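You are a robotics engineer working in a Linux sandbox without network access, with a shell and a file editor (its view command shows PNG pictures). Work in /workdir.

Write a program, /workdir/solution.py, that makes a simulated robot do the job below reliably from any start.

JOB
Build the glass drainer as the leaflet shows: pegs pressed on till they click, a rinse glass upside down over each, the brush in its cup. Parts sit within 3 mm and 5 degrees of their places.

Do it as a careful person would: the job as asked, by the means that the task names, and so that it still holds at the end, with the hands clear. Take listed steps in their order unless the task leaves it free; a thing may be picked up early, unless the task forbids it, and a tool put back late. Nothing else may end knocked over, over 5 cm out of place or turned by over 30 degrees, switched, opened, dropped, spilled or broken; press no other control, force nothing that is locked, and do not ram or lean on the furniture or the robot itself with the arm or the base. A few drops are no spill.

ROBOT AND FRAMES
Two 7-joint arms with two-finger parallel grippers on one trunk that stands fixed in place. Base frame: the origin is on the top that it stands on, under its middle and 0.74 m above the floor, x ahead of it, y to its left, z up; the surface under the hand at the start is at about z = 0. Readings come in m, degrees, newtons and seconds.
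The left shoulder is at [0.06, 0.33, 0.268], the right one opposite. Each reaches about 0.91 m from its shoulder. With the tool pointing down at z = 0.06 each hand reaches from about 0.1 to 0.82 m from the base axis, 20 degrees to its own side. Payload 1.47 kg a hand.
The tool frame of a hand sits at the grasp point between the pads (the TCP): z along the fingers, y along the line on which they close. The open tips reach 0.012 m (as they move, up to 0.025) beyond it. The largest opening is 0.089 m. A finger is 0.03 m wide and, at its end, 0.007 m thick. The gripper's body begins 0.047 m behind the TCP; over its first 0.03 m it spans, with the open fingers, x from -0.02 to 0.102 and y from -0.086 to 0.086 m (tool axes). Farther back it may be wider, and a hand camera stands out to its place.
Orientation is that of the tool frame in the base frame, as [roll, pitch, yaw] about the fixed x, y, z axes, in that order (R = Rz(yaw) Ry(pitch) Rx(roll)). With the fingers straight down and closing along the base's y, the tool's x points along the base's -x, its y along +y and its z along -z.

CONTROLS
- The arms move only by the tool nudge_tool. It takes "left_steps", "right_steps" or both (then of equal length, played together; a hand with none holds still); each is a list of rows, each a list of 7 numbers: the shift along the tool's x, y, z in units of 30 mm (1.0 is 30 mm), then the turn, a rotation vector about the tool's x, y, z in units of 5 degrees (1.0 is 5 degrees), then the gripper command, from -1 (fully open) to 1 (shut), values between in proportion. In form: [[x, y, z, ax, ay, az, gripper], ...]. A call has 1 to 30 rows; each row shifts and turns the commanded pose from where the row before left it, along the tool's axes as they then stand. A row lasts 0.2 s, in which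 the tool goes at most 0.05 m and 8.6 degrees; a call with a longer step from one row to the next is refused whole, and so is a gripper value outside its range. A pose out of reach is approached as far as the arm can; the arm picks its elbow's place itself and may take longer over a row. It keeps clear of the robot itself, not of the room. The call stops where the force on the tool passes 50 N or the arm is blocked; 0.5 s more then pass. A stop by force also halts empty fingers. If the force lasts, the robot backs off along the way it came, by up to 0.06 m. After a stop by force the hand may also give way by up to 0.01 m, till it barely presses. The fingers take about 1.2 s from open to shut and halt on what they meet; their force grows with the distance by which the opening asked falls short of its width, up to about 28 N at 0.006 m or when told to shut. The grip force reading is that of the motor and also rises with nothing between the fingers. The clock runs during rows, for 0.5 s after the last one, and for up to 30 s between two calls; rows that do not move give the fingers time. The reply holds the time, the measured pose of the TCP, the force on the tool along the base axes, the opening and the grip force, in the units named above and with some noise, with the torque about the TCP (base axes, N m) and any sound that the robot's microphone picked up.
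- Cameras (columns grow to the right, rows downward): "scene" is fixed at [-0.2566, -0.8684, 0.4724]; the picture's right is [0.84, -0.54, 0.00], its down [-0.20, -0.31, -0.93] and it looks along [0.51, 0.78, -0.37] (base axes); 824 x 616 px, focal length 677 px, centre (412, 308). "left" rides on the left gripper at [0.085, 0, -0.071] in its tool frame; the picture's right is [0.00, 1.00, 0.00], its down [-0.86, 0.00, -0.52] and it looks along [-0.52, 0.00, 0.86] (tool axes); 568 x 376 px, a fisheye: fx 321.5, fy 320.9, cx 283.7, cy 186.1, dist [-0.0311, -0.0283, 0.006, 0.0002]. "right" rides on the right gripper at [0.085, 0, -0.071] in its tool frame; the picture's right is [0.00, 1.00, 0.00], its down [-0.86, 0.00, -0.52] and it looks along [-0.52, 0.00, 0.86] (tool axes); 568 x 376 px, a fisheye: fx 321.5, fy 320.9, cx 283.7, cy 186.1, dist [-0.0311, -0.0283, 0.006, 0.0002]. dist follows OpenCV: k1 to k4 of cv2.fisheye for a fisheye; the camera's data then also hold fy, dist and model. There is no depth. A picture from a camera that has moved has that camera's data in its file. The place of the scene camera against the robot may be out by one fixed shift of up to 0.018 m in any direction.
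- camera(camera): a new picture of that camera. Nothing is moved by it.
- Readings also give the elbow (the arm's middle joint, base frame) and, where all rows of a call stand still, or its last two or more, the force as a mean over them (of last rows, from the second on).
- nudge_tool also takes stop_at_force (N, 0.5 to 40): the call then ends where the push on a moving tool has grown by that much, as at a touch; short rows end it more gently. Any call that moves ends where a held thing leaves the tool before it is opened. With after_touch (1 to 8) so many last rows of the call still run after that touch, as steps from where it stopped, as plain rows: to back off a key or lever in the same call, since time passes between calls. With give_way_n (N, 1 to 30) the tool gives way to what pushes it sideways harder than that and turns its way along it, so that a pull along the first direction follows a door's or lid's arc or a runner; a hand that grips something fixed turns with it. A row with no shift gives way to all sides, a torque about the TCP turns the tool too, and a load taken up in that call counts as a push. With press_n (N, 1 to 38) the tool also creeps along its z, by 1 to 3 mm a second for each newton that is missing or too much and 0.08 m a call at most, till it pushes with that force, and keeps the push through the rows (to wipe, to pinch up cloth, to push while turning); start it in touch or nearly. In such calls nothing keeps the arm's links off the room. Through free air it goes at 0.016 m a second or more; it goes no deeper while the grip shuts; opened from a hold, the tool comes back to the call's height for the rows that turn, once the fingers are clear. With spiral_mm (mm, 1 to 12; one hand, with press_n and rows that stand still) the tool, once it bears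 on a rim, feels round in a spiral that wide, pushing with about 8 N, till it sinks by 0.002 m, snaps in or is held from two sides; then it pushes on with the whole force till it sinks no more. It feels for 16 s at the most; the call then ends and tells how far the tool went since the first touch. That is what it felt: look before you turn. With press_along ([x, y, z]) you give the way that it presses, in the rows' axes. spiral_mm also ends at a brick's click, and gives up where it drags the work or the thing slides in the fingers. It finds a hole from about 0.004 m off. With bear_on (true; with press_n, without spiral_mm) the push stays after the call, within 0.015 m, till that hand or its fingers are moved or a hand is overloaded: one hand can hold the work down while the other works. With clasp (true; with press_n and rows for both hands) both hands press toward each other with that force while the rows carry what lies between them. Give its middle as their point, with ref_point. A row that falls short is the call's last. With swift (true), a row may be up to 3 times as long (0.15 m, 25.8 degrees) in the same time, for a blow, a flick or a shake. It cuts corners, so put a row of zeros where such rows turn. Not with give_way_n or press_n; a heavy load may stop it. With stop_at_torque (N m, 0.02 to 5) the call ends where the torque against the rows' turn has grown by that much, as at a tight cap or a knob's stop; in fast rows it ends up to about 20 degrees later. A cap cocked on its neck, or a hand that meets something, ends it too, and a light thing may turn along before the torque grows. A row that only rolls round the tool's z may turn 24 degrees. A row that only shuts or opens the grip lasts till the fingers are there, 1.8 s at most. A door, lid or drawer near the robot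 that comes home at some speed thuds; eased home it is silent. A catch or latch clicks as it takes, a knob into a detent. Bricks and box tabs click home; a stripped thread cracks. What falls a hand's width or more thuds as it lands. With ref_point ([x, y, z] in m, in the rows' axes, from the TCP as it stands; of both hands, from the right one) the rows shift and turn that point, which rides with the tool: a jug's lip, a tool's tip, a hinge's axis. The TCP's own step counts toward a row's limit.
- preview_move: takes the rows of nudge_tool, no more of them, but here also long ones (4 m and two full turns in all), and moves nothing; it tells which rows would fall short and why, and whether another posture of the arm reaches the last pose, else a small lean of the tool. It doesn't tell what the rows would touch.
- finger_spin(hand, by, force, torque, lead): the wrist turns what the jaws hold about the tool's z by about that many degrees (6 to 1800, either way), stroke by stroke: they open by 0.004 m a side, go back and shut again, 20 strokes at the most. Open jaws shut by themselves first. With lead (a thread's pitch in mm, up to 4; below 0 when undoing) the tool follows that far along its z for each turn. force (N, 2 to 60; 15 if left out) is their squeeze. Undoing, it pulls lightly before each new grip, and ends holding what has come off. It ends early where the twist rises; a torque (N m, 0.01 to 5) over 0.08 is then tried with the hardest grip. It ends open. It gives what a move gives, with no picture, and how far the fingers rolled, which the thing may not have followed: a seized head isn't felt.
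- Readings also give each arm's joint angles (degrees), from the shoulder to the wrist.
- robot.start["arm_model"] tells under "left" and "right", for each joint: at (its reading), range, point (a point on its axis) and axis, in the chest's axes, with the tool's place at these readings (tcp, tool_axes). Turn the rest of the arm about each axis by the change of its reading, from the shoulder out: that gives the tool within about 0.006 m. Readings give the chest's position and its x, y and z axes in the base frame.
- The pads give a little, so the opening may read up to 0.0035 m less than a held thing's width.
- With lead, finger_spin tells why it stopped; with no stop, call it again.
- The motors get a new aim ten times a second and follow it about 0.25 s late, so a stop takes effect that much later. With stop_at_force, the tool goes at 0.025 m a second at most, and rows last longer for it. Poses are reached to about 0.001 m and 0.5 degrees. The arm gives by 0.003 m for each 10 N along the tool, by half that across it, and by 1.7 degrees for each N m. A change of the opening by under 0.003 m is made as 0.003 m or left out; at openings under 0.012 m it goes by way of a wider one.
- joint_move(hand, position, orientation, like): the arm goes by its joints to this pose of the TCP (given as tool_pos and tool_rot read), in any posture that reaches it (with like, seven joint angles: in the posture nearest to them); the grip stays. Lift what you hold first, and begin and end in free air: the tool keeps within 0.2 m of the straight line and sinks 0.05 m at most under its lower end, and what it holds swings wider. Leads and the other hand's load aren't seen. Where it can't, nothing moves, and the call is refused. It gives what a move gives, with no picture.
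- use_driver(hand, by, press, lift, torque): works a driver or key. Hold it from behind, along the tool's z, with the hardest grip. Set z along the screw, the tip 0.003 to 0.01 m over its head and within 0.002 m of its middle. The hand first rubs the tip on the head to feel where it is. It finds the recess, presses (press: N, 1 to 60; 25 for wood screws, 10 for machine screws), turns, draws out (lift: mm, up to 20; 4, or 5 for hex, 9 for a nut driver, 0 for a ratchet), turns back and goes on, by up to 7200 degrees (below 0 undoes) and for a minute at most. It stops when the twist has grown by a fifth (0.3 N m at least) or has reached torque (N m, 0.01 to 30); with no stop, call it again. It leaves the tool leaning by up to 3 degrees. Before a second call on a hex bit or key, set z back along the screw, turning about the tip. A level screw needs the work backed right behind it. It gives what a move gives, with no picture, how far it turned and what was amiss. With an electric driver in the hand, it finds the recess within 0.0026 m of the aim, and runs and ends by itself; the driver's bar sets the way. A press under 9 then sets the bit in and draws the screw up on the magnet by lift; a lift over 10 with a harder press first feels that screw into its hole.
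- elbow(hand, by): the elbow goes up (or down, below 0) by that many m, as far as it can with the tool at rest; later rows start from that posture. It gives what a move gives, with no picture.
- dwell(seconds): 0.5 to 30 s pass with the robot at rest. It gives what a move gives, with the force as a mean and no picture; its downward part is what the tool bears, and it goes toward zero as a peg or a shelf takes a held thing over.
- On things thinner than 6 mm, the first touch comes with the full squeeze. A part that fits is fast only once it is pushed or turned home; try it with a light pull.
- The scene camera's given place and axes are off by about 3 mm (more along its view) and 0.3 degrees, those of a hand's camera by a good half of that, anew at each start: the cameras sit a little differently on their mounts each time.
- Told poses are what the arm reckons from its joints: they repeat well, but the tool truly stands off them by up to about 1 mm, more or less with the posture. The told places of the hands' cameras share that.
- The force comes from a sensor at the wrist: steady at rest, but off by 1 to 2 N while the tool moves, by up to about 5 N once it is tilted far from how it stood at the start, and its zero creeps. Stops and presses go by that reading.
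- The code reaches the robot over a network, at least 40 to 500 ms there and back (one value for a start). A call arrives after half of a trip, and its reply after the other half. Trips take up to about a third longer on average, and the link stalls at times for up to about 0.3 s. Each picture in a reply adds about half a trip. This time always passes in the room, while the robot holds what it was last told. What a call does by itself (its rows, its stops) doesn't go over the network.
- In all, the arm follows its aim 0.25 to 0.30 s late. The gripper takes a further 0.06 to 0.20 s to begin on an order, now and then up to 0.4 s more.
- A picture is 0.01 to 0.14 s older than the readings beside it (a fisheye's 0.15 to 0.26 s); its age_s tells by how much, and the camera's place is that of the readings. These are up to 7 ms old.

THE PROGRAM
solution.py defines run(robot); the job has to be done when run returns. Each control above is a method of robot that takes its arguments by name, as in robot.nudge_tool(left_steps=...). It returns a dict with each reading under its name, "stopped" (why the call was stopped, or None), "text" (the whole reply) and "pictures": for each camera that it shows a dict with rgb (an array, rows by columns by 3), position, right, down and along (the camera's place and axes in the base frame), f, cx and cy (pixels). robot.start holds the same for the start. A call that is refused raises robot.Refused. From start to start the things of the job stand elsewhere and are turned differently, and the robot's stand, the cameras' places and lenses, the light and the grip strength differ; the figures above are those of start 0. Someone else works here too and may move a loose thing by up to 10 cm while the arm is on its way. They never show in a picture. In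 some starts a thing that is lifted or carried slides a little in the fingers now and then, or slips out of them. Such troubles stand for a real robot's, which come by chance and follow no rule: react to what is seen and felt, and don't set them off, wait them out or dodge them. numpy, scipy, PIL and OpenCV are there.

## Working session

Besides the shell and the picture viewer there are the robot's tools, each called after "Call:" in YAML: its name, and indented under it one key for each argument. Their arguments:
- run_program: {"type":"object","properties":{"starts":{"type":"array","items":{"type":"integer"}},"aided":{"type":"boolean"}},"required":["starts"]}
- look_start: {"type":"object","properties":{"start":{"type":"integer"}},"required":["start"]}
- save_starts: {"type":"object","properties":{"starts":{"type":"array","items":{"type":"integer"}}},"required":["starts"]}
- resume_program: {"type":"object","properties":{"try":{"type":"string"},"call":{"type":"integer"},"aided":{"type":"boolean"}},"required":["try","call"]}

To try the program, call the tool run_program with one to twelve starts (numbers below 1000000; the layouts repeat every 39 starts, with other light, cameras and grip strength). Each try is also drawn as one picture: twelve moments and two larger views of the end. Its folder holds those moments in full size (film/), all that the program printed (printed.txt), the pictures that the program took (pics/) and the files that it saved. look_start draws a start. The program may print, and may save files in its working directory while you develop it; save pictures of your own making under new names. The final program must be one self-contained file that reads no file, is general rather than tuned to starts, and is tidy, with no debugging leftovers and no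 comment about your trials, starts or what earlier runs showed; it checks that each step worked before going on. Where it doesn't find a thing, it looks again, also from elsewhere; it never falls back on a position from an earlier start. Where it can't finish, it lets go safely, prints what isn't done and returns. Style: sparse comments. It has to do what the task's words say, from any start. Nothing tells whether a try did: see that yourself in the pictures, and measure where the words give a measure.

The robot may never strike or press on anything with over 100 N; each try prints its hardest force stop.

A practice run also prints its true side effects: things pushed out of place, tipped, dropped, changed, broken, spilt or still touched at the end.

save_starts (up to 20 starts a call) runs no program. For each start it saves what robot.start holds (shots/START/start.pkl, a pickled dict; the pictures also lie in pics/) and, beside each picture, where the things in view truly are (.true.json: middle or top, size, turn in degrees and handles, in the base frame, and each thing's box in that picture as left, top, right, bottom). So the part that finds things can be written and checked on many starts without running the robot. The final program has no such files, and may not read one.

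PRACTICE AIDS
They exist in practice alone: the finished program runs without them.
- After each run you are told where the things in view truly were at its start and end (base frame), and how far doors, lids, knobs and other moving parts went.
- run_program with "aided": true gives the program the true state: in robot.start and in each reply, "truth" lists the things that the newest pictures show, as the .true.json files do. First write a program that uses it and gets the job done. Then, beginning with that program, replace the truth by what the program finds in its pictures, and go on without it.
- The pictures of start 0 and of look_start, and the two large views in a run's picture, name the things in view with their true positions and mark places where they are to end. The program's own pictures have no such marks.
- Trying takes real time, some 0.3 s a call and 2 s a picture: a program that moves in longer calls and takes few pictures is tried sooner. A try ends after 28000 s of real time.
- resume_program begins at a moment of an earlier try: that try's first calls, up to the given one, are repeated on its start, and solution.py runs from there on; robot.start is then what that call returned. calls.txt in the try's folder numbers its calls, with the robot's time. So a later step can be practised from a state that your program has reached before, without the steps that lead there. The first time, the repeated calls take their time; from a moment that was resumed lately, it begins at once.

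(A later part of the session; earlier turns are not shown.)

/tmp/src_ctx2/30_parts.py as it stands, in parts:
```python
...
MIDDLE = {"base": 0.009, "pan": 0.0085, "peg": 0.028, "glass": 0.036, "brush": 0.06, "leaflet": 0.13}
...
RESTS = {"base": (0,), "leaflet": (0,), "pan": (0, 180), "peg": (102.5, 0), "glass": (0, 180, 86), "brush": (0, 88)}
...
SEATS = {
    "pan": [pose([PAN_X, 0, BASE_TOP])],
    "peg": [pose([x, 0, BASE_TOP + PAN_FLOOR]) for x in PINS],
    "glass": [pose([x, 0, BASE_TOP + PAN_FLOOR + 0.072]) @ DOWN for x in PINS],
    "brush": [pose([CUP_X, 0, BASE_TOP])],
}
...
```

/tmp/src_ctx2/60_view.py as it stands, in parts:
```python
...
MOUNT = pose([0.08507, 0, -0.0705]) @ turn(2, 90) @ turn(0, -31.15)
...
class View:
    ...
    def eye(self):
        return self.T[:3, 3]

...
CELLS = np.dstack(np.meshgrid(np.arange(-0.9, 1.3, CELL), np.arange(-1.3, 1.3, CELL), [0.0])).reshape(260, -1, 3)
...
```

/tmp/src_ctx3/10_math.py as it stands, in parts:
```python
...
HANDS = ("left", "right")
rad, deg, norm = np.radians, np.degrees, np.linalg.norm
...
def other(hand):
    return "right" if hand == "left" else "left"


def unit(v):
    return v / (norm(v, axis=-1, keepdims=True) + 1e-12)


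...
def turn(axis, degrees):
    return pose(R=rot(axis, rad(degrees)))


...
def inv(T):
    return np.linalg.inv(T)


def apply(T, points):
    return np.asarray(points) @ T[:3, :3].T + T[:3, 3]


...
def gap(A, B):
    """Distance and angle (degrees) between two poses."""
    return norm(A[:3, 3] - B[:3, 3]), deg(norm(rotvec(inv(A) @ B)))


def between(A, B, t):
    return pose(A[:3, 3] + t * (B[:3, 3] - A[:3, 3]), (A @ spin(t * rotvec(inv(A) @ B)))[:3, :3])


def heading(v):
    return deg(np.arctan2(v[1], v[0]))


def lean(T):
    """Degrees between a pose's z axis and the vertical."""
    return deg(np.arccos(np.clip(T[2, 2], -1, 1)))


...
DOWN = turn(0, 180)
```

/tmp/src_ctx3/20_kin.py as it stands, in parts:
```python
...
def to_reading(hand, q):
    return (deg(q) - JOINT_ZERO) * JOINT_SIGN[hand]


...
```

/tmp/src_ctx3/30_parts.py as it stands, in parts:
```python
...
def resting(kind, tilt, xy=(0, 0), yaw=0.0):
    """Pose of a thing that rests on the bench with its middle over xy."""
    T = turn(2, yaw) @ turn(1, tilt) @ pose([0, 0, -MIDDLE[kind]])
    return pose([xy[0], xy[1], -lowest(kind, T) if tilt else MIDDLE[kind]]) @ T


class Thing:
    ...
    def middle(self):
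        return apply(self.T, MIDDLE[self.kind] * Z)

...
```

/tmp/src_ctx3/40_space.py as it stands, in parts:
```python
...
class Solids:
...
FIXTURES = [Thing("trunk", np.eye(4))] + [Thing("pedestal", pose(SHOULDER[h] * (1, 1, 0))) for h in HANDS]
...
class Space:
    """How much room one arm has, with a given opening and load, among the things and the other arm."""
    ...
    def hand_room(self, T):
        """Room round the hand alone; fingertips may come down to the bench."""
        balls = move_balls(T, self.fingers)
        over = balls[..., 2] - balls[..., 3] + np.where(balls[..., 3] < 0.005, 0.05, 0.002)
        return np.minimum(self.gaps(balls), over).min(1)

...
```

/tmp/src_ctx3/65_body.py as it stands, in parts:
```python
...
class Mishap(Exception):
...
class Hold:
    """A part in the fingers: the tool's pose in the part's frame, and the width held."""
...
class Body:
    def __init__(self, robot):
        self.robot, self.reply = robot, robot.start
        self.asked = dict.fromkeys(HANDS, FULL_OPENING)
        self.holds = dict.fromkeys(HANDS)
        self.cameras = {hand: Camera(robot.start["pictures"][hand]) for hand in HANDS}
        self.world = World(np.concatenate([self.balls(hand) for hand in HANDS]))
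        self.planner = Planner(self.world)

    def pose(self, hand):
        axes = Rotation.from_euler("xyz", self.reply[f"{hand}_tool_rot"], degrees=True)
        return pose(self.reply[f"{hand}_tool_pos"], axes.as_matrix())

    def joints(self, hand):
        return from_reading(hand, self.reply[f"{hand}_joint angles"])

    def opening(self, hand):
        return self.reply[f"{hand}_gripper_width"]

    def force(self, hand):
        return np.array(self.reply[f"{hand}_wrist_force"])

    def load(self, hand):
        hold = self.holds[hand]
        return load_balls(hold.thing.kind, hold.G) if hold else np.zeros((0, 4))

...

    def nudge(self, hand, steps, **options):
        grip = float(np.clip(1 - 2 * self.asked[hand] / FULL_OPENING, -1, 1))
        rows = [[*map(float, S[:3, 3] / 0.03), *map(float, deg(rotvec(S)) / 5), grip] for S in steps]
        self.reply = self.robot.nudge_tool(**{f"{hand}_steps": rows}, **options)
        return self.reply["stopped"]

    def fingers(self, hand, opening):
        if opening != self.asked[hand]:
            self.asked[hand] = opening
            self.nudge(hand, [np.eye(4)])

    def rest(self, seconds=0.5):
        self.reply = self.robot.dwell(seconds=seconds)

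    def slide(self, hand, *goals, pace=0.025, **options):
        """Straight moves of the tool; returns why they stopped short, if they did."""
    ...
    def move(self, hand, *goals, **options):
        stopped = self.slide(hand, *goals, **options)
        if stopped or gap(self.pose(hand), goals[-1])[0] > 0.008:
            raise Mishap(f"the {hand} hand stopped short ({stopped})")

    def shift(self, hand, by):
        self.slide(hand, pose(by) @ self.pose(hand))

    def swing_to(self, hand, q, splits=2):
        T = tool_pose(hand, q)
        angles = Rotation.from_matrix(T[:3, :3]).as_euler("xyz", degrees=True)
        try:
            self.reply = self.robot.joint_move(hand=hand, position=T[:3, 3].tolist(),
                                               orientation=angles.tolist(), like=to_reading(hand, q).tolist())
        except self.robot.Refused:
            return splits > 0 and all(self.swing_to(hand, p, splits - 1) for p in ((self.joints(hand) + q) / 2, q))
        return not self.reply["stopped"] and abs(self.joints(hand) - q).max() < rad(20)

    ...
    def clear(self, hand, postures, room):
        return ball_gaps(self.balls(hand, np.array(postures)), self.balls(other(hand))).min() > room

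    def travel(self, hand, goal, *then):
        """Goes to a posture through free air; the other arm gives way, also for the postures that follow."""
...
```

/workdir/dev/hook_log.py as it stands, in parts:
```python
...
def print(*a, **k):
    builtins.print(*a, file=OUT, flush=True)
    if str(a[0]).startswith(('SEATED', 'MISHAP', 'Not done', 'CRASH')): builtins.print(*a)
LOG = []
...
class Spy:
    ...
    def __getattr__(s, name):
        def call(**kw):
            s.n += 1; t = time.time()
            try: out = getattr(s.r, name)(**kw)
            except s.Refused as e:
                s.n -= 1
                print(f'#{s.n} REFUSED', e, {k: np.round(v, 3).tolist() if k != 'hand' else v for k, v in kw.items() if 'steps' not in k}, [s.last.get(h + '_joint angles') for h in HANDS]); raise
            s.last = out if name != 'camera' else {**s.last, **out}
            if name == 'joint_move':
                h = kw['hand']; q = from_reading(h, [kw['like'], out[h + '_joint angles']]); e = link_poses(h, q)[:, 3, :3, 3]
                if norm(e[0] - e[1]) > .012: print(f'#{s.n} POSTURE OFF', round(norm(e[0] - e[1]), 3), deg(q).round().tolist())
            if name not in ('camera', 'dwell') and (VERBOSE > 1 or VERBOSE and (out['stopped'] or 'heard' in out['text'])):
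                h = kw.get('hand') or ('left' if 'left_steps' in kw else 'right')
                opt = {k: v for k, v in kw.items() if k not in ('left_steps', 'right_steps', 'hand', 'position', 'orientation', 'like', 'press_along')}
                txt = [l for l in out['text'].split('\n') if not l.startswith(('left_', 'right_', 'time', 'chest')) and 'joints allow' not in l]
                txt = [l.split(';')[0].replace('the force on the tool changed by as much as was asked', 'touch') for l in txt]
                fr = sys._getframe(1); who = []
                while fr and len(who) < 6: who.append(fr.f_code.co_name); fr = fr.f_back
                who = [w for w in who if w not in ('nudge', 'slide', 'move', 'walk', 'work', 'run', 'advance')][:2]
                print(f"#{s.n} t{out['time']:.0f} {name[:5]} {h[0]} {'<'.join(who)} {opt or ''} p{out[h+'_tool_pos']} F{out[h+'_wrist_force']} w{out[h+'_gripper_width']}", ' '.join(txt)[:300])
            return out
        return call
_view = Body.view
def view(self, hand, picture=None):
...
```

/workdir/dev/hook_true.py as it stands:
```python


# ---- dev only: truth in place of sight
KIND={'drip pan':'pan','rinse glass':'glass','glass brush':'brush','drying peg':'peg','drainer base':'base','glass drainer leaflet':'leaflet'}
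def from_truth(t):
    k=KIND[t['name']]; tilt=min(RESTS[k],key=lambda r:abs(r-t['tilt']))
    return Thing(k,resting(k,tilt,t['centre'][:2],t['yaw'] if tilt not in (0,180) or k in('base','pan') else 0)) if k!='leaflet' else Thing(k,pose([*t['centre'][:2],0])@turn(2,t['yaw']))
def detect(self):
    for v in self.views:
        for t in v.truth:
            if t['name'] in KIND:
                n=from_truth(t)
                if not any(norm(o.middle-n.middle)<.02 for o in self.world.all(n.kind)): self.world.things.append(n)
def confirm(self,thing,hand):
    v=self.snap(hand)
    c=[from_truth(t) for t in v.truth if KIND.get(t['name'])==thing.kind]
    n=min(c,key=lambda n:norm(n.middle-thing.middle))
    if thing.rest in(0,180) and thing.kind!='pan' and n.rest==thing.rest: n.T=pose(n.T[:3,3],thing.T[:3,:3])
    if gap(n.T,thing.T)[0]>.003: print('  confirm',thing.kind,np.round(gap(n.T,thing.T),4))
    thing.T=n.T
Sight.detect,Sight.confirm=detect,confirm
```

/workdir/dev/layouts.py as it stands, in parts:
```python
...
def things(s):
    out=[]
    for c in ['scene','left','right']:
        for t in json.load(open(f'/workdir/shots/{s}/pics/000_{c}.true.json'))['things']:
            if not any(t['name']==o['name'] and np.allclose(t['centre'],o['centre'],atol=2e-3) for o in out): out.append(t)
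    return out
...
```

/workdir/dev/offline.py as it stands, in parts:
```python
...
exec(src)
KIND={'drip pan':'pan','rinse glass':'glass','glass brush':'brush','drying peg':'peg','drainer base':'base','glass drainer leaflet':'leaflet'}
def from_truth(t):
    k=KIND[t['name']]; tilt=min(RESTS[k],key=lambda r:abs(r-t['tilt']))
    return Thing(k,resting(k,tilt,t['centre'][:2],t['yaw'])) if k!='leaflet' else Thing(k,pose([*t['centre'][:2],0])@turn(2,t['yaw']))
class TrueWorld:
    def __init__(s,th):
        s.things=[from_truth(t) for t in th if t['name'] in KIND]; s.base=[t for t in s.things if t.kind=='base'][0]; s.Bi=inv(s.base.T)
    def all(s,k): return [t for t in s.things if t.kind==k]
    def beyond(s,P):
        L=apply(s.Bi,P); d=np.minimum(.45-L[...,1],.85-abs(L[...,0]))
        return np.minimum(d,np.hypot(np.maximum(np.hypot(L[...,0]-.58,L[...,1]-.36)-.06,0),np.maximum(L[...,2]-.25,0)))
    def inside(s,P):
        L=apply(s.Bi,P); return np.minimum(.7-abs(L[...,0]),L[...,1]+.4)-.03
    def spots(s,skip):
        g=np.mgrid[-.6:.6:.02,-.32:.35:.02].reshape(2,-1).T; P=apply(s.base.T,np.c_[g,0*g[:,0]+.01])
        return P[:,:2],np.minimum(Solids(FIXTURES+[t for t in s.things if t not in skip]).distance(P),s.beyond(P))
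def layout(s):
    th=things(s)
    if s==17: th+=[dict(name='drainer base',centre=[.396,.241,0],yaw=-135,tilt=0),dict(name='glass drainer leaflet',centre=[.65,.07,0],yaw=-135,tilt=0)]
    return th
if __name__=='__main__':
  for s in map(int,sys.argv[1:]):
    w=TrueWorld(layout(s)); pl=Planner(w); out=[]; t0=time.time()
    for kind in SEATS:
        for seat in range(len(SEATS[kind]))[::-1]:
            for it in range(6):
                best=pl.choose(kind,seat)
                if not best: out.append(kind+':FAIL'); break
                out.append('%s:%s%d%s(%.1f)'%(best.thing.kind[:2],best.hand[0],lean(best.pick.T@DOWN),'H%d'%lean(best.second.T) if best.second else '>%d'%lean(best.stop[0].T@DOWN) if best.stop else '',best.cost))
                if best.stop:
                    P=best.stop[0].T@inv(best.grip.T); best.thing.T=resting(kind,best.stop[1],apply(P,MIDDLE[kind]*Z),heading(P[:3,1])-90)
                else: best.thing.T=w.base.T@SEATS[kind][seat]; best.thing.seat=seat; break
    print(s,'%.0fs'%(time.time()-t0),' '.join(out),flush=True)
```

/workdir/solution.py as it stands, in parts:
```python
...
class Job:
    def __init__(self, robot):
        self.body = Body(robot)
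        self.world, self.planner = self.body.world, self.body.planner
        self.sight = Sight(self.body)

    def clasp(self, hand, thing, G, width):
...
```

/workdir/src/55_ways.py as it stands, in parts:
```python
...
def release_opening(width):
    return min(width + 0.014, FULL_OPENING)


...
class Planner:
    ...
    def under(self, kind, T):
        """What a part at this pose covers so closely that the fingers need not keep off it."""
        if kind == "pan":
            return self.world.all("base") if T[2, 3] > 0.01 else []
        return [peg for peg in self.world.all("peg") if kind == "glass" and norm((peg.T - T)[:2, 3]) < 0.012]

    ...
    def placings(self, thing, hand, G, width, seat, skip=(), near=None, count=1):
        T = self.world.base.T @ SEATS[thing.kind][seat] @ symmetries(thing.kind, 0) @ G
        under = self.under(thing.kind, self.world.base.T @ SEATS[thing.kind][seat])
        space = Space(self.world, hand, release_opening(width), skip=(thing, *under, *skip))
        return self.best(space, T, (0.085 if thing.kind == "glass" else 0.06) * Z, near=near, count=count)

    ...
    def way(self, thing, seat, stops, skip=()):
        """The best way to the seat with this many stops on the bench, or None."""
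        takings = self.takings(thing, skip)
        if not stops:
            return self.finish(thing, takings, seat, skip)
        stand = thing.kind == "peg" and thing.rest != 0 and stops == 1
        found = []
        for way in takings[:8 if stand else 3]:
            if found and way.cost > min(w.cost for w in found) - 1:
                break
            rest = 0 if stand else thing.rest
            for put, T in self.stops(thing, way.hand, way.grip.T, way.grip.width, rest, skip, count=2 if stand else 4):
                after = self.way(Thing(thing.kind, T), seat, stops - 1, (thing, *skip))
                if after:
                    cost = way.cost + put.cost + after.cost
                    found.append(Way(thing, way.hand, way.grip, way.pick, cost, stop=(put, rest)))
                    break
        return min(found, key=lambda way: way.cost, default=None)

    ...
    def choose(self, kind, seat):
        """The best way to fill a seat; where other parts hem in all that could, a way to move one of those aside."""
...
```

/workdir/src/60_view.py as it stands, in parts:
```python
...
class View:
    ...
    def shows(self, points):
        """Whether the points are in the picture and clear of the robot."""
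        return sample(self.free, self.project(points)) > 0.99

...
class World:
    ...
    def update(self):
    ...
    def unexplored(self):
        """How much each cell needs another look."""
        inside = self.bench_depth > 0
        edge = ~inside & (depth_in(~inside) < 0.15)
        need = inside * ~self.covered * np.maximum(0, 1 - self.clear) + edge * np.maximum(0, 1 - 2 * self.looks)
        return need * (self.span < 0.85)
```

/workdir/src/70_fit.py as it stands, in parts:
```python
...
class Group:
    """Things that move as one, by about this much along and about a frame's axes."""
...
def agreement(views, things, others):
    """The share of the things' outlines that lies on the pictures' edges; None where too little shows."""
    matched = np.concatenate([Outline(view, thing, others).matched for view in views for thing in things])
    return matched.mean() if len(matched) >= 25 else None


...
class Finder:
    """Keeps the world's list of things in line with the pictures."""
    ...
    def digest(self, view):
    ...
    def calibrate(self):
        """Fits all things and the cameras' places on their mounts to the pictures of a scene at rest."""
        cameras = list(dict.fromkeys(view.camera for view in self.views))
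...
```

```bash
cd /workdir; python3 - <<'E'
def sub(f,a,b):
    s=open(f).read(); assert s.count(a)==1,(f,a,s.count(a)); open(f,'w').write(s.replace(a,b))
f='src/65_body.py'
sub(f,'''        self.holds = dict.fromkeys(HANDS)
''','''        self.holds, self.exits = dict.fromkeys(HANDS), dict.fromkeys(HANDS)
        self.snaps, self.loss = 0, None
''')
sub(f,'''    def force(self, hand):
        return np.array(self.reply[f"{hand}_wrist_force"])

''','')
sub(f,'''    def nudge(self, hand, steps, **options):''','''    def command(self, control, **arguments):
        """Calls a control, counts the clicks heard and checks the holds; returns why it stopped short, if it did."""
        self.reply = control(**arguments)
        self.snaps += any("snap" in row or "click" in row for row in self.reply["text"].splitlines() if "heard" in row)
        for hand, hold in self.holds.items():
            if hold and self.opening(hand) < hold.width - 0.009:
                self.holds[hand], self.loss = None, self.pose(hand)[:3, 3]
                raise Mishap(f"the {hold.thing.kind} slipped from the {hand} hand")
        return self.reply["stopped"]

    def nudge(self, hand, steps, **options):''')
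sub(f,'''        self.reply = self.robot.nudge_tool(**{f"{hand}_steps": rows}, **options)
        return self.reply["stopped"]
''','''        return self.command(self.robot.nudge_tool, **{f"{hand}_steps": rows}, **options)
''')
sub(f,"        self.reply = self.robot.dwell(seconds=seconds)\n","        self.command(self.robot.dwell, seconds=seconds)\n")
sub(f,'''            self.reply = self.robot.joint_move(hand=hand, position=T[:3, 3].tolist(),
                                               orientation=angles.tolist(), like=to_reading(hand, q).tolist())
''','''            stopped = self.command(self.robot.joint_move, hand=hand, position=T[:3, 3].tolist(),
                                   orientation=angles.tolist(), like=to_reading(hand, q).tolist())
''')
sub(f,'''        return not self.reply["stopped"] and abs''','''        if stopped:
            self.rest()
        return not stopped and abs''')
sub(f,'''    def shift(self, hand, by):
        self.slide(hand, pose(by) @ self.pose(hand))
''','''    def withdraw(self, hand):
        """Takes the hand back out to where it came in from."""
        if self.exits[hand] is not None:
            self.move(hand, between(self.pose(hand), self.exits[hand], 0.15), self.exits[hand])
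            self.exits[hand] = None
''')
sub(f,'''        if stopped or gap(self.pose(hand), goals[-1])[0] > 0.008:
''','''        if stopped or gap(self.pose(hand), goals[-1])[0] > 0.008:
            self.rest()
''')
E
cat > src/75_sight.py <<'E'


# ---------------------------------------------------------------- looking

KIT = {"leaflet": 1, "base": 1, **{kind: len(seats) for kind, seats in SEATS.items()}}
VANTAGES = np.array([turn(2, bearing) @ turn(0, slant) @ DOWN @ turn(2, roll)
                     for slant in (8, 25, 42) for bearing in range(0, 360, 30) for roll in range(0, 360, 45)])
WIDE = (24, 14, 8, 4, 3)


class Sight:
    def __init__(self, body):
        self.body, self.world, self.finder = body, body.world, Finder(body.world)

    def missing(self):
        kinds = [thing.kind for thing in self.world.things]
        return [kind for kind, count in KIT.items() if kinds.count(kind) < count]

    def touched(self):
        self.finder.views = []

    def snap(self, hand, picture=None):
        view = self.body.view(hand, picture or self.body.picture(hand))
        self.finder.digest(view)
        return view

    def look(self, target, distance, hands=HANDS, unlike=()):
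        """A picture of the target from the easiest place that differs from the given views, or None."""
        body, found = self.body, []
        cameras = np.concatenate([pose(target) @ VANTAGES @ pose(-distance * s * Z) @ turn(0, -6) for s in (1, 1.35)])
        T, eyes = cameras @ inv(MOUNT), cameras[:, :3, 3]
        costs = 2 * (1 + T[:, 2, 2]) + 0.5 * (np.arange(len(T)) >= len(VANTAGES)) + 15 * np.maximum(0, 0.15 - T[:, 0, 3])
        for view in unlike:
            costs += 4 * np.exp(30 * (unit(eyes - target) @ unit(view.eye - target) - 1))
        tall = Solids(FIXTURES + self.world.all("leaflet"))
        costs += 6 * (tall.distance(np.linspace(target + 0.02 * Z, eyes, 14)[1:]).min(0) < 0.015)
        for hand in hands:
            space = body.space(hand, alone=True)
            found += [(r.cost, hand, r) for r in body.planner.best(space, T, 0 * Z, costs, body.joints(hand), 2)]
        for _, hand, reach in sorted(found, key=lambda f: f[0]):
            try:
                body.travel(hand, reach.q)
            except Mishap:
                continue
            return self.snap(hand)
        return None

    def explore(self, near=None):
        """Looks again and again where the bench is least known, and yields after each picture."""
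        world, tried = self.world, np.zeros(CELLS.shape[:2])
        weight = 1 if near is None else 1 + 6 * np.exp(-norm((CELLS - near)[..., :2], axis=2) / 0.15)
        for _ in range(24):
            need = world.unexplored() * 0.4 ** tried
            coarse, fine = (cv2.GaussianBlur(need, (0, 0), sigma) for sigma in (8, 3))
            need = coarse * weight * (coarse > 0.14)
            if not need.any() and self.missing():
                need = fine * weight * (fine > 0.1)
            if not need.any():
                return
            target = CELLS.reshape(-1, 3)[need.argmax()]
            tried += norm(CELLS - target, axis=2) < (0.17 if coarse.max() > 0.14 else 0.1)
            if self.look(target, 0.46, unlike=[view for view in self.finder.views if view.shows(target)]):
                yield

    def begin(self):
        body = self.body
        for hand in HANDS:
            self.snap(hand, body.robot.start["pictures"][hand])
        for hand in HANDS:
            T = body.pose(hand)
            body.slide(hand, pose(max(0.0, 0.36 - T[2, 3]) * Z) @ T)
            self.snap(hand)
        self.finder.calibrate()
        for _ in self.explore():
            self.finder.calibrate()
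        views = []
        for hand in HANDS:
            for base in self.world.all("base"):
                views += filter(None, [self.look(base.middle, 0.24, [hand], views)])
                self.finder.calibrate()

    def search(self, near=None):
        """Looks over the bench afresh until nothing is missing, first near the given place."""
        self.touched()
        self.world.clear[:] = 0
        for _ in self.explore(near):
            if not self.missing():
                break

    def confirm(self, hand, thing):
        self.snap(hand)
        if self.finder.evidences.get(thing, 0) < 0 or thing not in self.world.things:
            raise Mishap(f"the {thing.kind} is not where it was")

    def check_hold(self, hand):
        """Sees how the part sits in the fingers now; returns the view of all else."""
        body, hold, picture = self.body, self.body.holds[hand], self.body.picture(hand)
        view, tool, thing = body.view(hand, picture, mask_load=False), body.pose(hand), hold.thing
        best = 0.5
        for reaches in ((6, 4, 3), WIDE):
            thing.T = tool @ inv(hold.G)
            fit([Group([thing], tool, IN_HAND)], [view], self.world.things, reaches)
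            match = agreement([view], [thing], self.world.things) or 0
            if match > best:
                best, hold.G = match + 0.1, inv(thing.T) @ tool
        return body.view(hand, picture)

    def check_base(self, view):
        """Refines the base's place by a view from above a seat."""
        world = self.world
        for play, reaches in ((ON_BENCH / (20, 20, 1, 1, 1, 50), (4, 3)), (ON_BENCH, WIDE)):
            fit([Group(world.assembly, play=play)], [view], world.things, reaches)
            match = agreement([view], world.assembly, world.things)
            if match is None or match > 0.5:
                return
        raise Mishap("the base is not where it was")

    def inspect(self, part=None):
        """Finds the base anew in close views, and how far a part that was just put on it is off its seat."""
        world, views = self.world, []
        self.touched()
        for _ in range(4):
            if not world.all("base"):
                break
            target = world.base.middle if part is None else (world.base.middle + part.middle) / 2
            views += filter(None, [self.look(target, 0.25, unlike=views)])
            if len(views) >= 2 and world.all("base"):
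                fit([Group(world.assembly)], views, world.things, WIDE)
                if (agreement(views, world.assembly, world.things) or 0) > 0.5:
                    return views
        raise Mishap("the base is not where it was")
E
cat > src/80_job.py <<'E'


# ---------------------------------------------------------------- the job

PATIENCE = 8


class Job:
    def __init__(self, robot):
        self.body = Body(robot)
        self.world, self.planner = self.body.world, self.body.planner
        self.sight = Sight(self.body)

    def fits(self, hand, T, planned, opening, skip):
        """Whether a corrected pose is still near the planned one, with room for the hand."""
        distance, angle = gap(T, planned)
        return distance < 0.015 and angle < 12 and Space(self.world, hand, opening, skip=skip).hand_room(T[None])[0] > 0.001

    def clasp(self, hand, thing, G, width):
        body = self.body
        self.sight.touched()
        body.fingers(hand, 0.0)
        if abs(body.opening(hand) + 0.0015 - width) > 0.005:
            raise Mishap(f"the {hand} fingers did not close on the {thing.kind}")
        body.holds[hand] = Hold(thing, G, width)

    def take(self, way):
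        body, thing, hand, grip = self.body, way.thing, way.hand, way.grip
        planned, back = thing.T, way.pick.hover[:3, 3] - way.pick.T[:3, 3]
        body.fingers(hand, grip.opening)
        body.travel(hand, way.pick.q_hover, way.pick.q)
        for start, end in ((1, 0.55), (0.55, 0)):
            self.sight.confirm(hand, thing)
            T = thing.T @ inv(planned) @ way.pick.T
            if not self.fits(hand, T, way.pick.T, grip.opening, [thing, *self.planner.under(thing.kind, thing.T)]):
                raise Mishap(f"the {thing.kind} cannot be taken as planned")
            body.exits[hand] = pose(back) @ T
            if not end:
                self.world.things.remove(thing)
                body.loss = thing.middle
            body.move(hand, pose(start * back) @ T, pose(end * back) @ T, stop_at_force=6)
        self.clasp(hand, thing, grip.T, grip.width)
        body.move(hand, pose(0.015 * Z) @ T, body.exits[hand])
        body.exits[hand] = None

    def lower(self, hand, T):
        """Lowers a held part until it bears; returns how far above T the tool stopped."""
        body = self.body
        body.exits[hand] = above = pose((body.pose(hand)[2, 3] - T[2, 3]) * Z) @ T
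        self.sight.touched()
        body.move(hand, above)
        if not body.slide(hand, pose(0.004 * Z) @ T, pace=0.01, stop_at_force=4):
            body.slide(hand, pose(-0.004 * Z) @ T, pace=0.001, stop_at_force=3)
        return body.pose(hand)[2, 3] - T[2, 3]

    def press(self, hand, T, force):
        """Feels for the hole and presses a held part down; returns how far above T the tool stopped."""
        self.body.nudge(hand, [np.eye(4)] * 3, press_n=force, spiral_mm=4, press_along=(-T[2, :3]).tolist())
        return self.body.pose(hand)[2, 3] - T[2, 3]

    def let_go(self, hand):
        hold, self.body.holds[hand] = self.body.holds[hand], None
        self.body.fingers(hand, release_opening(hold.width))

    def release(self, hand, T, seat=None):
        thing = self.body.holds[hand].thing
        thing.T, thing.seat = T, seat
        self.world.things.append(thing)
        self.let_go(hand)
        self.body.withdraw(hand)

    def set_down(self, hand, put, T):
        """Sets a held part down on the bench by a reach that leaves it at the pose T."""
        body, hold = self.body, self.body.holds[hand]
        part = put.T @ inv(hold.G)
        body.travel(hand, put.q_hover, put.q)
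        self.sight.finder.digest(self.sight.check_hold(hand))
        if not self.fits(hand, part @ hold.G, put.T, release_opening(hold.width), []):
            raise Mishap(f"the {hold.thing.kind} cannot be set down as planned")
        self.lower(hand, part @ hold.G)
        self.release(hand, T)
        body.loss = hold.thing.middle
        self.sight.snap(hand)

    def hand_over(self, giver, grip):
        body, taker, hold = self.body, other(giver), self.body.holds[giver]
        meetings = self.planner.meetings(hold.thing, giver, hold.G, hold.width, grip)
        if not meetings:
            raise Mishap("the hands find no place to meet")
        give, take = meetings[0]
        G = hold.G @ inv(give.T) @ take.T
        body.travel(giver, give.q)
        body.fingers(taker, grip.opening)
        body.travel(taker, take.q_hover)
        self.sight.check_hold(giver)
        T = body.pose(giver) @ inv(hold.G) @ G
        distance, angle = gap(T, take.T)
        if distance > 0.015 or angle > 15:
            raise Mishap(f"the {hold.thing.kind} has slid too far to be handed over")
        body.exits[taker] = T @ inv(take.T) @ take.hover
        body.move(taker, body.exits[taker], T, stop_at_force=6)
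        self.clasp(taker, hold.thing, G, grip.width)
        body.exits[taker], body.exits[giver] = None, give.hover
        self.let_go(giver)
        body.withdraw(giver)

    def seat(self, hand, seat):
        body, world, hold = self.body, self.world, self.body.holds[hand]
        thing, kind = hold.thing, hold.thing.kind
        puts = world.all("base") and self.planner.placings(thing, hand, hold.G, hold.width, seat, near=body.joints(hand))
        if not puts:
            raise Mishap(f"the {hand} hand cannot bring the {kind} to its place")
        put = puts[0]
        place = inv(world.base.T) @ put.T @ inv(hold.G)
        body.travel(hand, put.q_hover, put.q)
        self.sight.check_base(self.sight.check_hold(hand))
        T = world.base.T @ place @ hold.G
        if not self.fits(hand, T, put.T, release_opening(hold.width), self.planner.under(kind, world.base.T @ place)):
            raise Mishap(f"the {kind} cannot be put on as planned")
        snaps, high = body.snaps, self.lower(hand, T)
        if kind == "peg":
            for force in (30, 38):
                if body.snaps == snaps:
                    high = self.press(hand, T, force)
        elif high > 0.003:
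            high = self.press(hand, T, 8)
        if body.snaps == snaps and (kind == "peg" or abs(high) > 0.003):
            raise Mishap(f"the {kind} did not go home")
        self.release(hand, world.base.T @ place, seat)
        self.sight.inspect(thing)

    def advance(self, kind, seat):
        """Brings one part to its seat, or one stop nearer to it."""
        if "base" in self.sight.missing() or all(thing.seat is not None for thing in self.world.all(kind)):
            self.sight.search()
        way = self.world.all("base") and self.planner.choose(kind, seat)
        if not way:
            self.world.things = [thing for thing in self.world.things if thing.kind != kind or thing.seat is not None]
            raise Mishap(f"no {kind} was found that can be brought to the base")
        self.take(way)
        if way.stop:
            return self.set_down(way.hand, *way.stop)
        if way.second:
            self.hand_over(way.hand, way.second)
        self.seat(other(way.hand) if way.second else way.hand, seat)

    def put_away(self, hand):
        hold, near = self.body.holds[hand], self.body.joints(hand)
        stops = [stop for rest in RESTS[hold.thing.kind]
                 for stop in self.planner.stops(hold.thing, hand, hold.G, hold.width, rest, near=near, count=2)]
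        if not stops:
            raise Mishap(f"there is no room to set the {hold.thing.kind} down")
        self.set_down(hand, *min(stops, key=lambda stop: stop[0].cost))

    def free_hands(self):
        body = self.body
        for hand in HANDS:
            if not body.holds[hand] and body.asked[hand] == 0:
                body.fingers(hand, release_opening(body.opening(hand)))
            body.withdraw(hand)
        for hand in HANDS:
            if body.holds[hand]:
                self.put_away(hand)

    def recover(self):
        body = self.body
        self.free_hands()
        self.sight.touched()
        if body.loss is not None and self.sight.missing():
            self.sight.look(body.loss * (1, 1, 0), 0.3)
        if self.sight.missing():
            self.sight.search(body.loss)
        if self.base_touched:
            self.sight.inspect()

    def open_seats(self):
        filled = [(thing.kind, thing.seat) for thing in self.world.things]
        return [(kind, seat) for kind in SEATS for seat in range(KIT[kind])[::-1] if (kind, seat) not in filled]

    def work(self):
        self.sight.begin()
        failures, troubled, fewest = 0, False, len(self.open_seats())
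        while self.open_seats() and failures < PATIENCE:
            try:
                if troubled:
                    self.recover()
                troubled = False
                self.advance(*self.open_seats()[0])
            except Mishap as mishap:
                print("MISHAP", mishap)
                failures, troubled = failures + 1, True
            if len(self.open_seats()) < fewest:
                failures, fewest = 0, len(self.open_seats())


def run(robot):
    Job(robot).work()
E
python3 - <<'E'
def sub(f,a,b):
    s=open(f).read(); assert s.count(a)==1,(f,a,s.count(a)); open(f,'w').write(s.replace(a,b))
f='/workdir/src/80_job.py'
sub(f,'''        self.sight = Sight(self.body)
''','''        self.sight, self.base_touched = Sight(self.body), False
''')
sub(f,'''        self.sight.check_base(self.sight''','''        self.base_touched = True
        self.sight.check_base(self.sight''')
sub(f,'''        self.sight.inspect(thing)
''','''        self.sight.inspect(thing)
        self.base_touched = False
''')
sub(f,'''            self.sight.inspect()
''','''            self.sight.inspect()
            self.base_touched = False
''')
E
cat /tmp/o1.txt /tmp/o2.txt | sort -n
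```

```text
0 95s pa:r0(0.7) pe:r24>67(2.3) pe:l0(0.9) pe:l0>0(3.2) pe:l14>69(2.9) pe:l0(0.9) pe:l15>15(3.6) pe:r14>69(2.9) pe:l0(0.9) gl:r0H0(0.0) gl:r0H0(0.2) gl:l14H0(1.2) br:r0(1.2)
1 49s pa:l0(0.2) pe:l24>67(2.5) pe:l0(1.0) pe:l24>67(2.6) pe:l0(0.9) pe:r14>69(4.8) pe:l0(0.9) gl:l0H0(0.0) gl:r14H0(0.8) gl:r14H0(0.8) br:l0(0.0)
2 57s pa:l0(0.1) pe:l35>67(2.2) pe:l0(0.9) pe:l35>67(2.3) pe:l0(0.9) pe:l24>67(2.6) pe:l0(1.0) gl:r0H0(0.0) gl:r0H0(0.0) gl:r14H0(2.0) br:r0(0.0)
3 67s pa:l0(0.5) pe:l35>67(2.5) pe:l0(1.2) pe:l24>67(2.8) pe:l0(0.9) pe:l15>15(3.8) pe:l24>67(3.0) pe:l0(1.0) gl:r0H0(0.2) gl:r0H0(0.1) gl:r29H0(1.5) br:r0(0.0)
4 49s pa:l0(0.1) pe:l24>67(3.0) pe:l0(0.9) pe:l14>69(3.6) pe:l0(0.9) pe:r35>57(4.5) pe:l0(1.4) gl:l0H0(0.0) gl:r0H0(0.0) gl:r0H0(1.3) br:r0(0.0)
5 61s pa:l0(0.0) pe:l14>69(3.3) pe:l0(0.9) pe:l14>69(4.0) pe:l0(1.2) pe:r15>15(3.9) pe:l24>67(2.8) pe:l0(0.9) gl:l0H0(0.0) gl:r0H0(0.0) gl:r0H0(0.0) br:r0(0.0)
6 69s pa:l0(0.5) pe:r24>67(2.4) pe:r0(0.9) pe:l24>67(2.6) pe:r0(0.9) pe:l0>0(2.6) pe:l24>67(2.4) pe:r0(1.0) gl:l14H0(0.8) gl:r14H0(0.8) gl:r14H0(0.9) br:r0(0.0)
7 46s pa:l0(1.0) pe:l35>67(2.7) pe:l0(1.5) pe:l14>69(5.2) pe:l0(1.4) br:r0>0(1.0) pe:r15>15(5.1) pe:l24>67(3.2) pe:l0(1.2) gl:l0H0(0.3) gl:l14H0(0.8) glass:FAIL br:l0(0.2)
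8 54s pa:l0(0.2) pe:l24>67(2.6) pe:l0(0.9) pe:l24>67(2.7) pe:l0(0.9) pe:l14>69(3.3) pe:r0(1.1) gl:l0H0(0.0) gl:r0H0(0.0) gl:r0H0(0.0) br:r0(0.2)
9 41s pa:l0(0.2) pe:l35>67(2.6) pe:l0(1.0) pe:l24>67(2.9) pe:l0(1.0) pe:l14>69(3.4) pe:l0(0.9) gl:l0H0(0.0) gl:r0H0(0.5) gl:r14H0(1.4) br:r0(0.1)
10 47s pa:r0(0.3) pe:l24>67(3.1) pe:l0(1.0) pe:l14>69(3.2) pe:l0(0.9) pe:l14>69(3.2) pe:l0(1.0) gl:r0H0(0.0) gl:l0H0(0.0) gl:l0H0(0.6) br:r0(0.0)
11 58s pa:l0(0.1) pe:l24>67(2.8) pe:r0(0.9) pe:r14>69(3.3) pe:r0(0.9) pe:l35>67(3.7) pe:l0(1.0) gl:r0H0(0.0) gl:r0H0(0.0) gl:r0H0(1.1) br:r0(0.0)
12 62s pa:l14(2.8) pe:l24>67(2.9) pe:l0(0.9) pe:l35>67(2.9) pe:l0(0.9) pe:l24>67(3.3) pe:l0(1.0) gl:l0H0(0.0) gl:r0H0(0.0) gl:r14H0(1.3) br:r14(1.6)
13 66s pa:l0(0.3) pe:l24>67(2.7) pe:l0(1.0) pe:l24>67(3.3) pe:l0(1.0) pe:r0>0(3.8) pe:l35>67(2.3) pe:l0(0.9) gl:l0H0(0.0) gl:l0H0(0.0) gl:r0H0(0.1) br:l0(0.0)
14 48s pa:l0(0.4) pe:l24>67(2.8) pe:l0(0.9) pe:l24>67(2.8) pe:l0(0.9) pe:l24>67(2.9) pe:l0(1.0) gl:l0H0(0.0) gl:l0H0(0.0) gl:r0H0(0.7) br:r0(0.0)
15 47s pa:l0(0.8) pe:l24>67(2.3) pe:r0(0.9) pe:l14>69(2.9) pe:r0(0.9) pe:l14>69(3.3) pe:l0(1.0) gl:r0H0(0.0) gl:r0H0(0.1) gl:r14H0(1.3) br:l0(0.0)
16 55s pa:l0(1.8) pe:l35>67(2.6) pe:l0(1.5) pe:l0>0(4.2) pe:l14>69(4.0) pe:l0(1.4) peg:FAIL gl:l0H0(0.0) gl:l0H0(0.0) gl:r0H0(0.2) br:r0(0.2)
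17 55s pa:l0(0.9) pe:l24>67(2.5) pe:l0(0.9) pe:l24>67(2.6) pe:l0(0.9) pe:r35>49(3.9) pe:l0(1.0) gl:l0H0(0.0) gl:r0H0(0.1) gl:r29H0(2.2) br:r0(0.0)
18 67s pa:l0(0.1) pe:l24>67(2.8) pe:l0(0.9) pe:l14>69(3.6) pe:l0(0.9) pe:r0>0(3.3) pe:r14>69(3.1) pe:l0(1.0) gl:l0H0(0.0) gl:r0H0(0.1) gl:r14H0(1.4) br:l0(0.0)
19 63s pa:l0(0.8) pe:r14>69(4.2) pe:r0(1.1) pe:r14>69(4.4) pe:r0(1.1) pe:r15>15(4.2) pe:l24>67(2.9) pe:l0(1.2) gl:l0H0(0.1) gl:r0H0(0.5) gl:r0H0(0.6) br:l0(0.2)
20 46s pa:l0(0.0) pe:l24>67(2.8) pe:l0(1.0) pe:l24>67(3.0) pe:l0(1.2) pe:r14>69(4.2) pe:r0(0.9) gl:l0H0(0.0) gl:l0H0(0.0) gl:r0H0(0.0) br:r0(0.3)
21 58s pa:l0(0.1) pe:l24>67(3.3) pe:l0(0.9) pe:l35>49(4.0) pe:l0(0.9) pe:r0>0(4.4) pe:r14>69(3.8) pe:l0(1.0) gl:l0H0(0.0) gl:r0H0(0.0) gl:r0H0(0.7) br:l0(0.0)
23 44s pa:l0(0.2) pe:l24>67(2.7) pe:l0(1.0) pe:l24>67(4.0) pe:l0(1.2) pe:r14>69(4.8) pe:l0(0.9) gl:l0H0(0.0) gl:r0H0(0.0) gl:r0H0(0.0) br:r0(0.0)
```

```bash
cd /workdir; rm dev/hook_true.py dev/hook_x.py; python3 - <<'E'
s=open('dev/hook_log.py').read()
a=s.index('_view = Body.view')
s=s[:a]+'''KIND={'drip pan':'pan','rinse glass':'glass','glass brush':'brush','drying peg':'peg','drainer base':'base','glass drainer leaflet':'leaflet'}
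def stack(k=7):
    fr = sys._getframe(2); who = []
    while fr and len(who) < k: who.append(fr.f_code.co_name); fr = fr.f_back
    return [w for w in who if not w.startswith(('w_', 'wrapped'))]
_view = Body.view
def w_view(self, hand, picture, mask_load=True):
    v = _view(self, hand, picture, mask_load)
    if mask_load:
        LOG.append(dict(n=self.robot.n, hand=hand, reply={k: x for k, x in self.reply.items() if k.startswith(HANDS)}, truth=self.robot.last.get('truth'), who=stack(),
            holds={h: x and (x.thing.kind, x.G, x.width) for h, x in self.holds.items()}, things=[(t.kind, t.T, t.seat) for t in self.world.things],
            cams={h: (c.error, list(c.tones)) for h, c in self.cameras.items()}))
    return v
Body.view = w_view
def err(body, t, frame=None):
    c = [o for o in body.robot.last.get('truth') or [] if KIND.get(o['name']) == t.kind]
    if not c: return ''
    o = min(c, key=lambda o: norm(o['centre'] - t.middle)); d = t.middle - o['centre']
    if frame is not None: d = d @ frame[:3, :3]
    s = 'err%s' % (d * 1000).round(1).tolist()
    if t.kind in ('base', 'pan'): s += ' %.1fdeg' % ((heading(t.T[:3, 0]) - o['yaw'] + 90) % 180 - 90)
    else: s += ' tilt %.0f/%.0f' % (lean(t.T), o['tilt'])
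    return s
def around(cls, name, after=None, before=None):
    f = getattr(cls, name)
    def wrapped(self, *a, **k):
        x = before and before(self, *a, **k)
        try: r = f(self, *a, **k)
        except Mishap:
            if after: after(self, x, None, *a, **k)
            raise
        if after: after(self, x, r, *a, **k)
        return r
    setattr(cls, name, wrapped)
def mm(A, B): return '%s %.1fdeg' % (((inv(A) @ B)[:3, 3] * 1000).round(1).tolist(), gap(A, B)[1])
def listing(b): return ' '.join('%s%s%s' % (t.kind[:2], '' if t.rest == RESTS[t.kind][0] else int(t.rest), str(t.middle[:2].round(3).tolist()).replace(' ', '')) for t in b.world.things if t.seat is None)
around(Sight, 'begin', lambda s, x, r: print('surveyed', len(LOG), listing(s.body), 'missing', s.missing(), [err(s.body, t, t.T) for t in s.world.all('base')]))
around(Sight, 'search', lambda s, x, r, *a: print(f'#{s.body.robot.n} searched', len(LOG) - x, listing(s.body), 'missing', s.missing()), lambda s, *a: len(LOG))
around(Sight, 'confirm', lambda s, x, r, h, t: print(f'  #{s.body.robot.n} confirm', t.kind, 'ev %.2f' % s.finder.evidences.get(t, 9), 'moved %.1f %.1fdeg' % (gap(x, t.T)[0] * 1000, gap(x, t.T)[1]), err(s.body, t)), lambda s, h, t: t.T)
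def w_hold(s, x, v, h):
    hold = s.body.holds[h]
    if hold:
        t = Thing(hold.thing.kind, s.body.pose(h) @ inv(hold.G)); t0 = Thing(t.kind, s.body.pose(h) @ inv(x))
        print(f'  #{s.body.robot.n} hold', t.kind, 'moved', mm(pose(apply(inv(x), MIDDLE[t.kind] * Z)), pose(apply(inv(hold.G), MIDDLE[t.kind] * Z), (inv(hold.G) @ x)[:3, :3])), err(s.body, t), 'was', err(s.body, t0))
around(Sight, 'check_hold', w_hold, lambda s, h: s.body.holds[h].G)
def w_base(name):
    def f(s, x, r, *a):
        if x is not None and s.world.all('base'):
            B = s.world.base; vs = [a[0]] if name == 'base' else r
            print(f'  #{s.body.robot.n} {name} moved', mm(x, B.T), 'match', vs and np.round(agreement(vs, s.world.assembly, s.world.things) or -1, 2), err(s.body, B, B.T), *([err(s.body, a[0], B.T)] if name != 'base' and a else []))
    return f
around(Sight, 'check_base', w_base('base'), lambda s, *a: s.world.base.T)
around(Sight, 'inspect', w_base('inspect'), lambda s, *a: s.world.base.T if s.world.all('base') else None)
around(Job, 'lower', lambda s, x, r, h, T: print('  lowered', r is not None and round(r * 1000, 1)))
def dump_world(w, name):
    im = np.dstack([(w.clutter_gap == 0) * 255, np.clip(w.wood, 0, 2) * 60 + (w.wood > 0) * 80, (w.room_depth > 0) * 80 + w.covered * 170]).astype(np.uint8)
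    cv2.imwrite(name, cv2.resize(im[::-1], None, fx=2, fy=2, interpolation=0))
def w_advance(self, *a):
    b = self.body
    small = {k: (v.astype(np.float16) if getattr(v, 'dtype', None) == np.float64 and v.shape == CELLS.shape[:2] else v) for k, v in vars(self.world).items() if k in ('wood', 'clear', 'looks', 'known', 'stood')}
    pickle.dump(dict(world=small, things=[vars(t) for t in self.world.things], asked=b.asked, cams={h: (c.error, c.tones) for h, c in b.cameras.items()}), open(f'state_{b.robot.n}.pkl', 'wb'))
    print(f'== #{b.robot.n} t{b.reply["time"]:.0f} advance', a)
around(Job, 'advance', None, w_advance)
around(Planner, 'choose', lambda s, x, w, *a: w and print('  way', w.hand, w.thing.kind, w.thing.middle.round(3), 'tilt %.0f' % lean(w.pick.T @ DOWN), 'second' if w.second else 'stop %s' % w.stop[1][:2, 3].round(2) if w.stop else '', 'cost %.1f' % w.cost))
def restore(job, name):
    d = pickle.load(open('/workdir/runs/' + name, 'rb')); job.body.asked = d['asked']
    vars(job.world).update({k: v.astype(float) if v.dtype == np.float16 else v for k, v in d['world'].items()})
    def make(v): t = Thing(v['kind'], v['T']); vars(t).update(v); return t
    job.world.things = [make(v) for v in d['things']]; job.world.update()
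    for h, c in job.body.cameras.items(): c.error, c.tones = d['cams'][h]
    job.sight.begin = lambda: None
def run(robot):
    job = Job(Spy(robot)); t = time.time()
    try: MAIN(job)
    except Exception: print('CRASH', traceback.format_exc()[-1200:])
    print('SEATED', sum(t.seat is not None for t in job.world.things), 'calls', job.body.robot.n, 'pictures', len(LOG), 'wall %.0f cpu %.0f' % (time.time() - t, time.process_time()))
    pickle.dump(LOG, open('log.pkl', 'wb')); dump_world(job.world, 'world.png')
MAIN = Job.work
'''
s=s.replace("('nudge', 'slide', 'move', 'walk', 'work', 'run', 'advance')","('nudge', 'slide', 'move', 'walk', 'work', 'run', 'advance', 'command', 'wrapped')").replace("while fr and len(who) < 6","while fr and len(who) < 8")
open('dev/hook_log.py','w').write(s)
f='src/55_ways.py'; s=open(f).read()
s=s.replace("stop=(put, rest)))","stop=(put, T)))"); open(f,'w').write(s)
s=open('dev/offline.py').read()
s=s.replace("P=best.stop[0].T@inv(best.grip.T); best.thing.T=resting(kind,best.stop[1],apply(P,MIDDLE[kind]*Z),heading(P[:3,1])-90)","best.thing.T=best.stop[1]"); open('dev/offline.py','w').write(s)
E
dev/build.sh log
```

```text
1945 solution.py
```

```bash
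cat /tmp/o1.txt /tmp/o2.txt | sort -n | tail -18
```

```text
21 58s pa:l0(0.1) pe:l24>67(3.3) pe:l0(0.9) pe:l35>49(4.0) pe:l0(0.9) pe:r0>0(4.4) pe:r14>69(3.8) pe:l0(1.0) gl:l0H0(0.0) gl:r0H0(0.0) gl:r0H0(0.7) br:l0(0.0)
22 63s pa:l0(0.2) pe:r14>69(2.9) pe:l0(0.9) pe:r14>69(3.0) pe:l0(0.9) pe:l0>0(3.3) pe:l14>69(2.9) pe:l0(0.9) gl:r0H0(0.0) gl:l14H0(1.1) gl:l14H0(1.2) br:r14(1.8)
23 44s pa:l0(0.2) pe:l24>67(2.7) pe:l0(1.0) pe:l24>67(4.0) pe:l0(1.2) pe:r14>69(4.8) pe:l0(0.9) gl:l0H0(0.0) gl:r0H0(0.0) gl:r0H0(0.0) br:r0(0.0)
24 78s pa:r0(0.5) pe:l14>69(2.9) pe:l0(0.9) pe:l0>0(2.9) pe:l14>69(2.9) pe:l0(0.9) pe:l15>15(3.0) pe:r24>67(2.4) pe:l0(0.9) gl:r0H0(0.0) gl:l0H0(0.6) gl:l14H0(0.9) br:r0(0.3)
25 74s pa:l0(0.1) pe:l24>67(2.8) pe:l0(0.9) pe:l14>69(3.3) pe:l0(0.9) pe:l0>0(3.8) pe:l14>69(3.5) pe:l0(1.0) gl:r0H0(0.0) gl:l0H0(0.0) gl:r0H0(1.2) br:l0(0.0)
26 99s pa:l14(2.4) pe:l24>67(2.6) pe:l0(0.9) pe:l0>0(3.0) pe:l24>67(2.9) pe:l0(1.2) pe:l0>0(2.9) pe:l24>67(2.7) pe:l0(0.9) gl:l0H0(0.0) gl:r0H0(0.0) gl:l0H0(0.6) br:r0(0.0)
27 66s pa:l14(4.3) pe:l35>67(2.2) pe:r0(0.9) pe:l35>67(3.5) pe:r0(0.9) pe:l24>67(7.1) pe:r14(2.3) gl:l0H0(0.0) gl:l0H0(0.0) gl:l0H14(1.5) br:r0(0.0)
28 57s pa:l0(0.2) pe:l14>69(3.7) pe:l0(0.9) pe:l35>49(4.1) pe:l0(1.2) pe:l0>0(4.1) pe:l14>69(3.2) pe:l0(0.9) gl:l0H0(0.0) gl:r0H0(0.0) gl:l0H0(0.0) br:r0(0.0)
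29 60s pa:l0(0.8) pe:r14>69(3.0) pe:r0(0.9) pe:r24>67(2.9) pe:r0(0.9) pe:l0>0(2.5) pe:l24>67(2.4) pe:l0(0.9) gl:r0H14(1.5) gl:r0H0(0.0) gl:r14H0(0.8) br:r0(0.0)
30 72s pa:l0(0.3) pe:l24>67(3.7) pe:l0(1.4) pe:r35>49(4.4) pe:r0(1.0) pe:l0>0(3.3) pe:r24>67(2.8) pe:l0(0.9) gl:r0H0(0.4) gl:r0H0(0.6) gl:r14H0(0.8) br:r0(0.0)
31 60s pa:l0(0.0) pe:l35>67(2.2) pe:l0(0.9) pe:l24>67(3.1) pe:l0(1.2) pe:l0>0(3.6) pe:l14>69(3.3) pe:l0(0.9) gl:r0H0(0.0) gl:l0H0(0.0) gl:r0H0(0.0) br:r0(0.0)
32 84s pa:l0(0.1) pe:l24>67(2.6) pe:l0(0.9) pe:l24>67(2.7) pe:l0(0.9) pe:l24>67(2.9) pe:l0(1.0) gl:r0H0(0.0) gl:l0H0(0.4) gl:r14H0(1.4) br:r0(0.0)
33 100s pa:l0(0.2) pe:l24>67(2.7) pe:l0(0.9) pe:l0>0(2.6) pe:l24>67(2.5) pe:l0(0.9) pe:l0>0(3.0) pe:l24>67(2.6) pe:l0(1.0) gl:l0H0(0.0) gl:r0H0(0.0) gl:r0H0(0.7) br:r0(0.0)
34 55s pa:l0(0.0) pe:r24>67(3.5) pe:l0(0.9) pe:l14>69(3.8) pe:l0(1.2) pe:r0>0(3.2) pe:l35>67(2.2) pe:l0(0.9) gl:l0H0(0.0) gl:l0H0(0.0) gl:r0H0(0.1) br:r0(0.0)
35 75s pa:l0(0.1) pe:l35>67(2.4) pe:l0(0.9) pe:l24>67(2.7) pe:r0(0.9) pe:l0>0(2.5) pe:l35>67(2.0) pe:l0(0.9) gl:l0H0(0.0) gl:r0H0(0.0) gl:r0H0(0.0) br:l0(0.1)
36 40s pa:l0(1.3) pe:l24>67(2.6) pe:l0(0.9) pe:l14>69(3.1) pe:r0(0.9) pe:l14>69(3.5) pe:l0(1.0) gl:l0H0(0.0) gl:l0H0(0.0) gl:r0H0(1.4) br:r0(0.0)
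37 53s pa:l0(0.1) pe:l24>67(2.5) pe:r0(0.9) pe:l35>49(3.8) pe:r0(0.9) pe:r14>14(3.8) pe:r24>67(3.3) pe:l0(1.1) gl:l0H0(0.0) gl:l0H0(0.0) gl:r0H0(0.5) br:r0(0.0)
38 61s pa:l0(0.7) pe:l24>67(3.4) pe:l0(1.4) pe:l24>67(2.9) pe:l0(1.1) pe:l15>15(4.9) pe:l14>69(3.9) pe:l0(0.9) gl:l14H0(0.8) gl:r0H0(0.6) gl:r14H0(0.8) br:r0(0.0)
```

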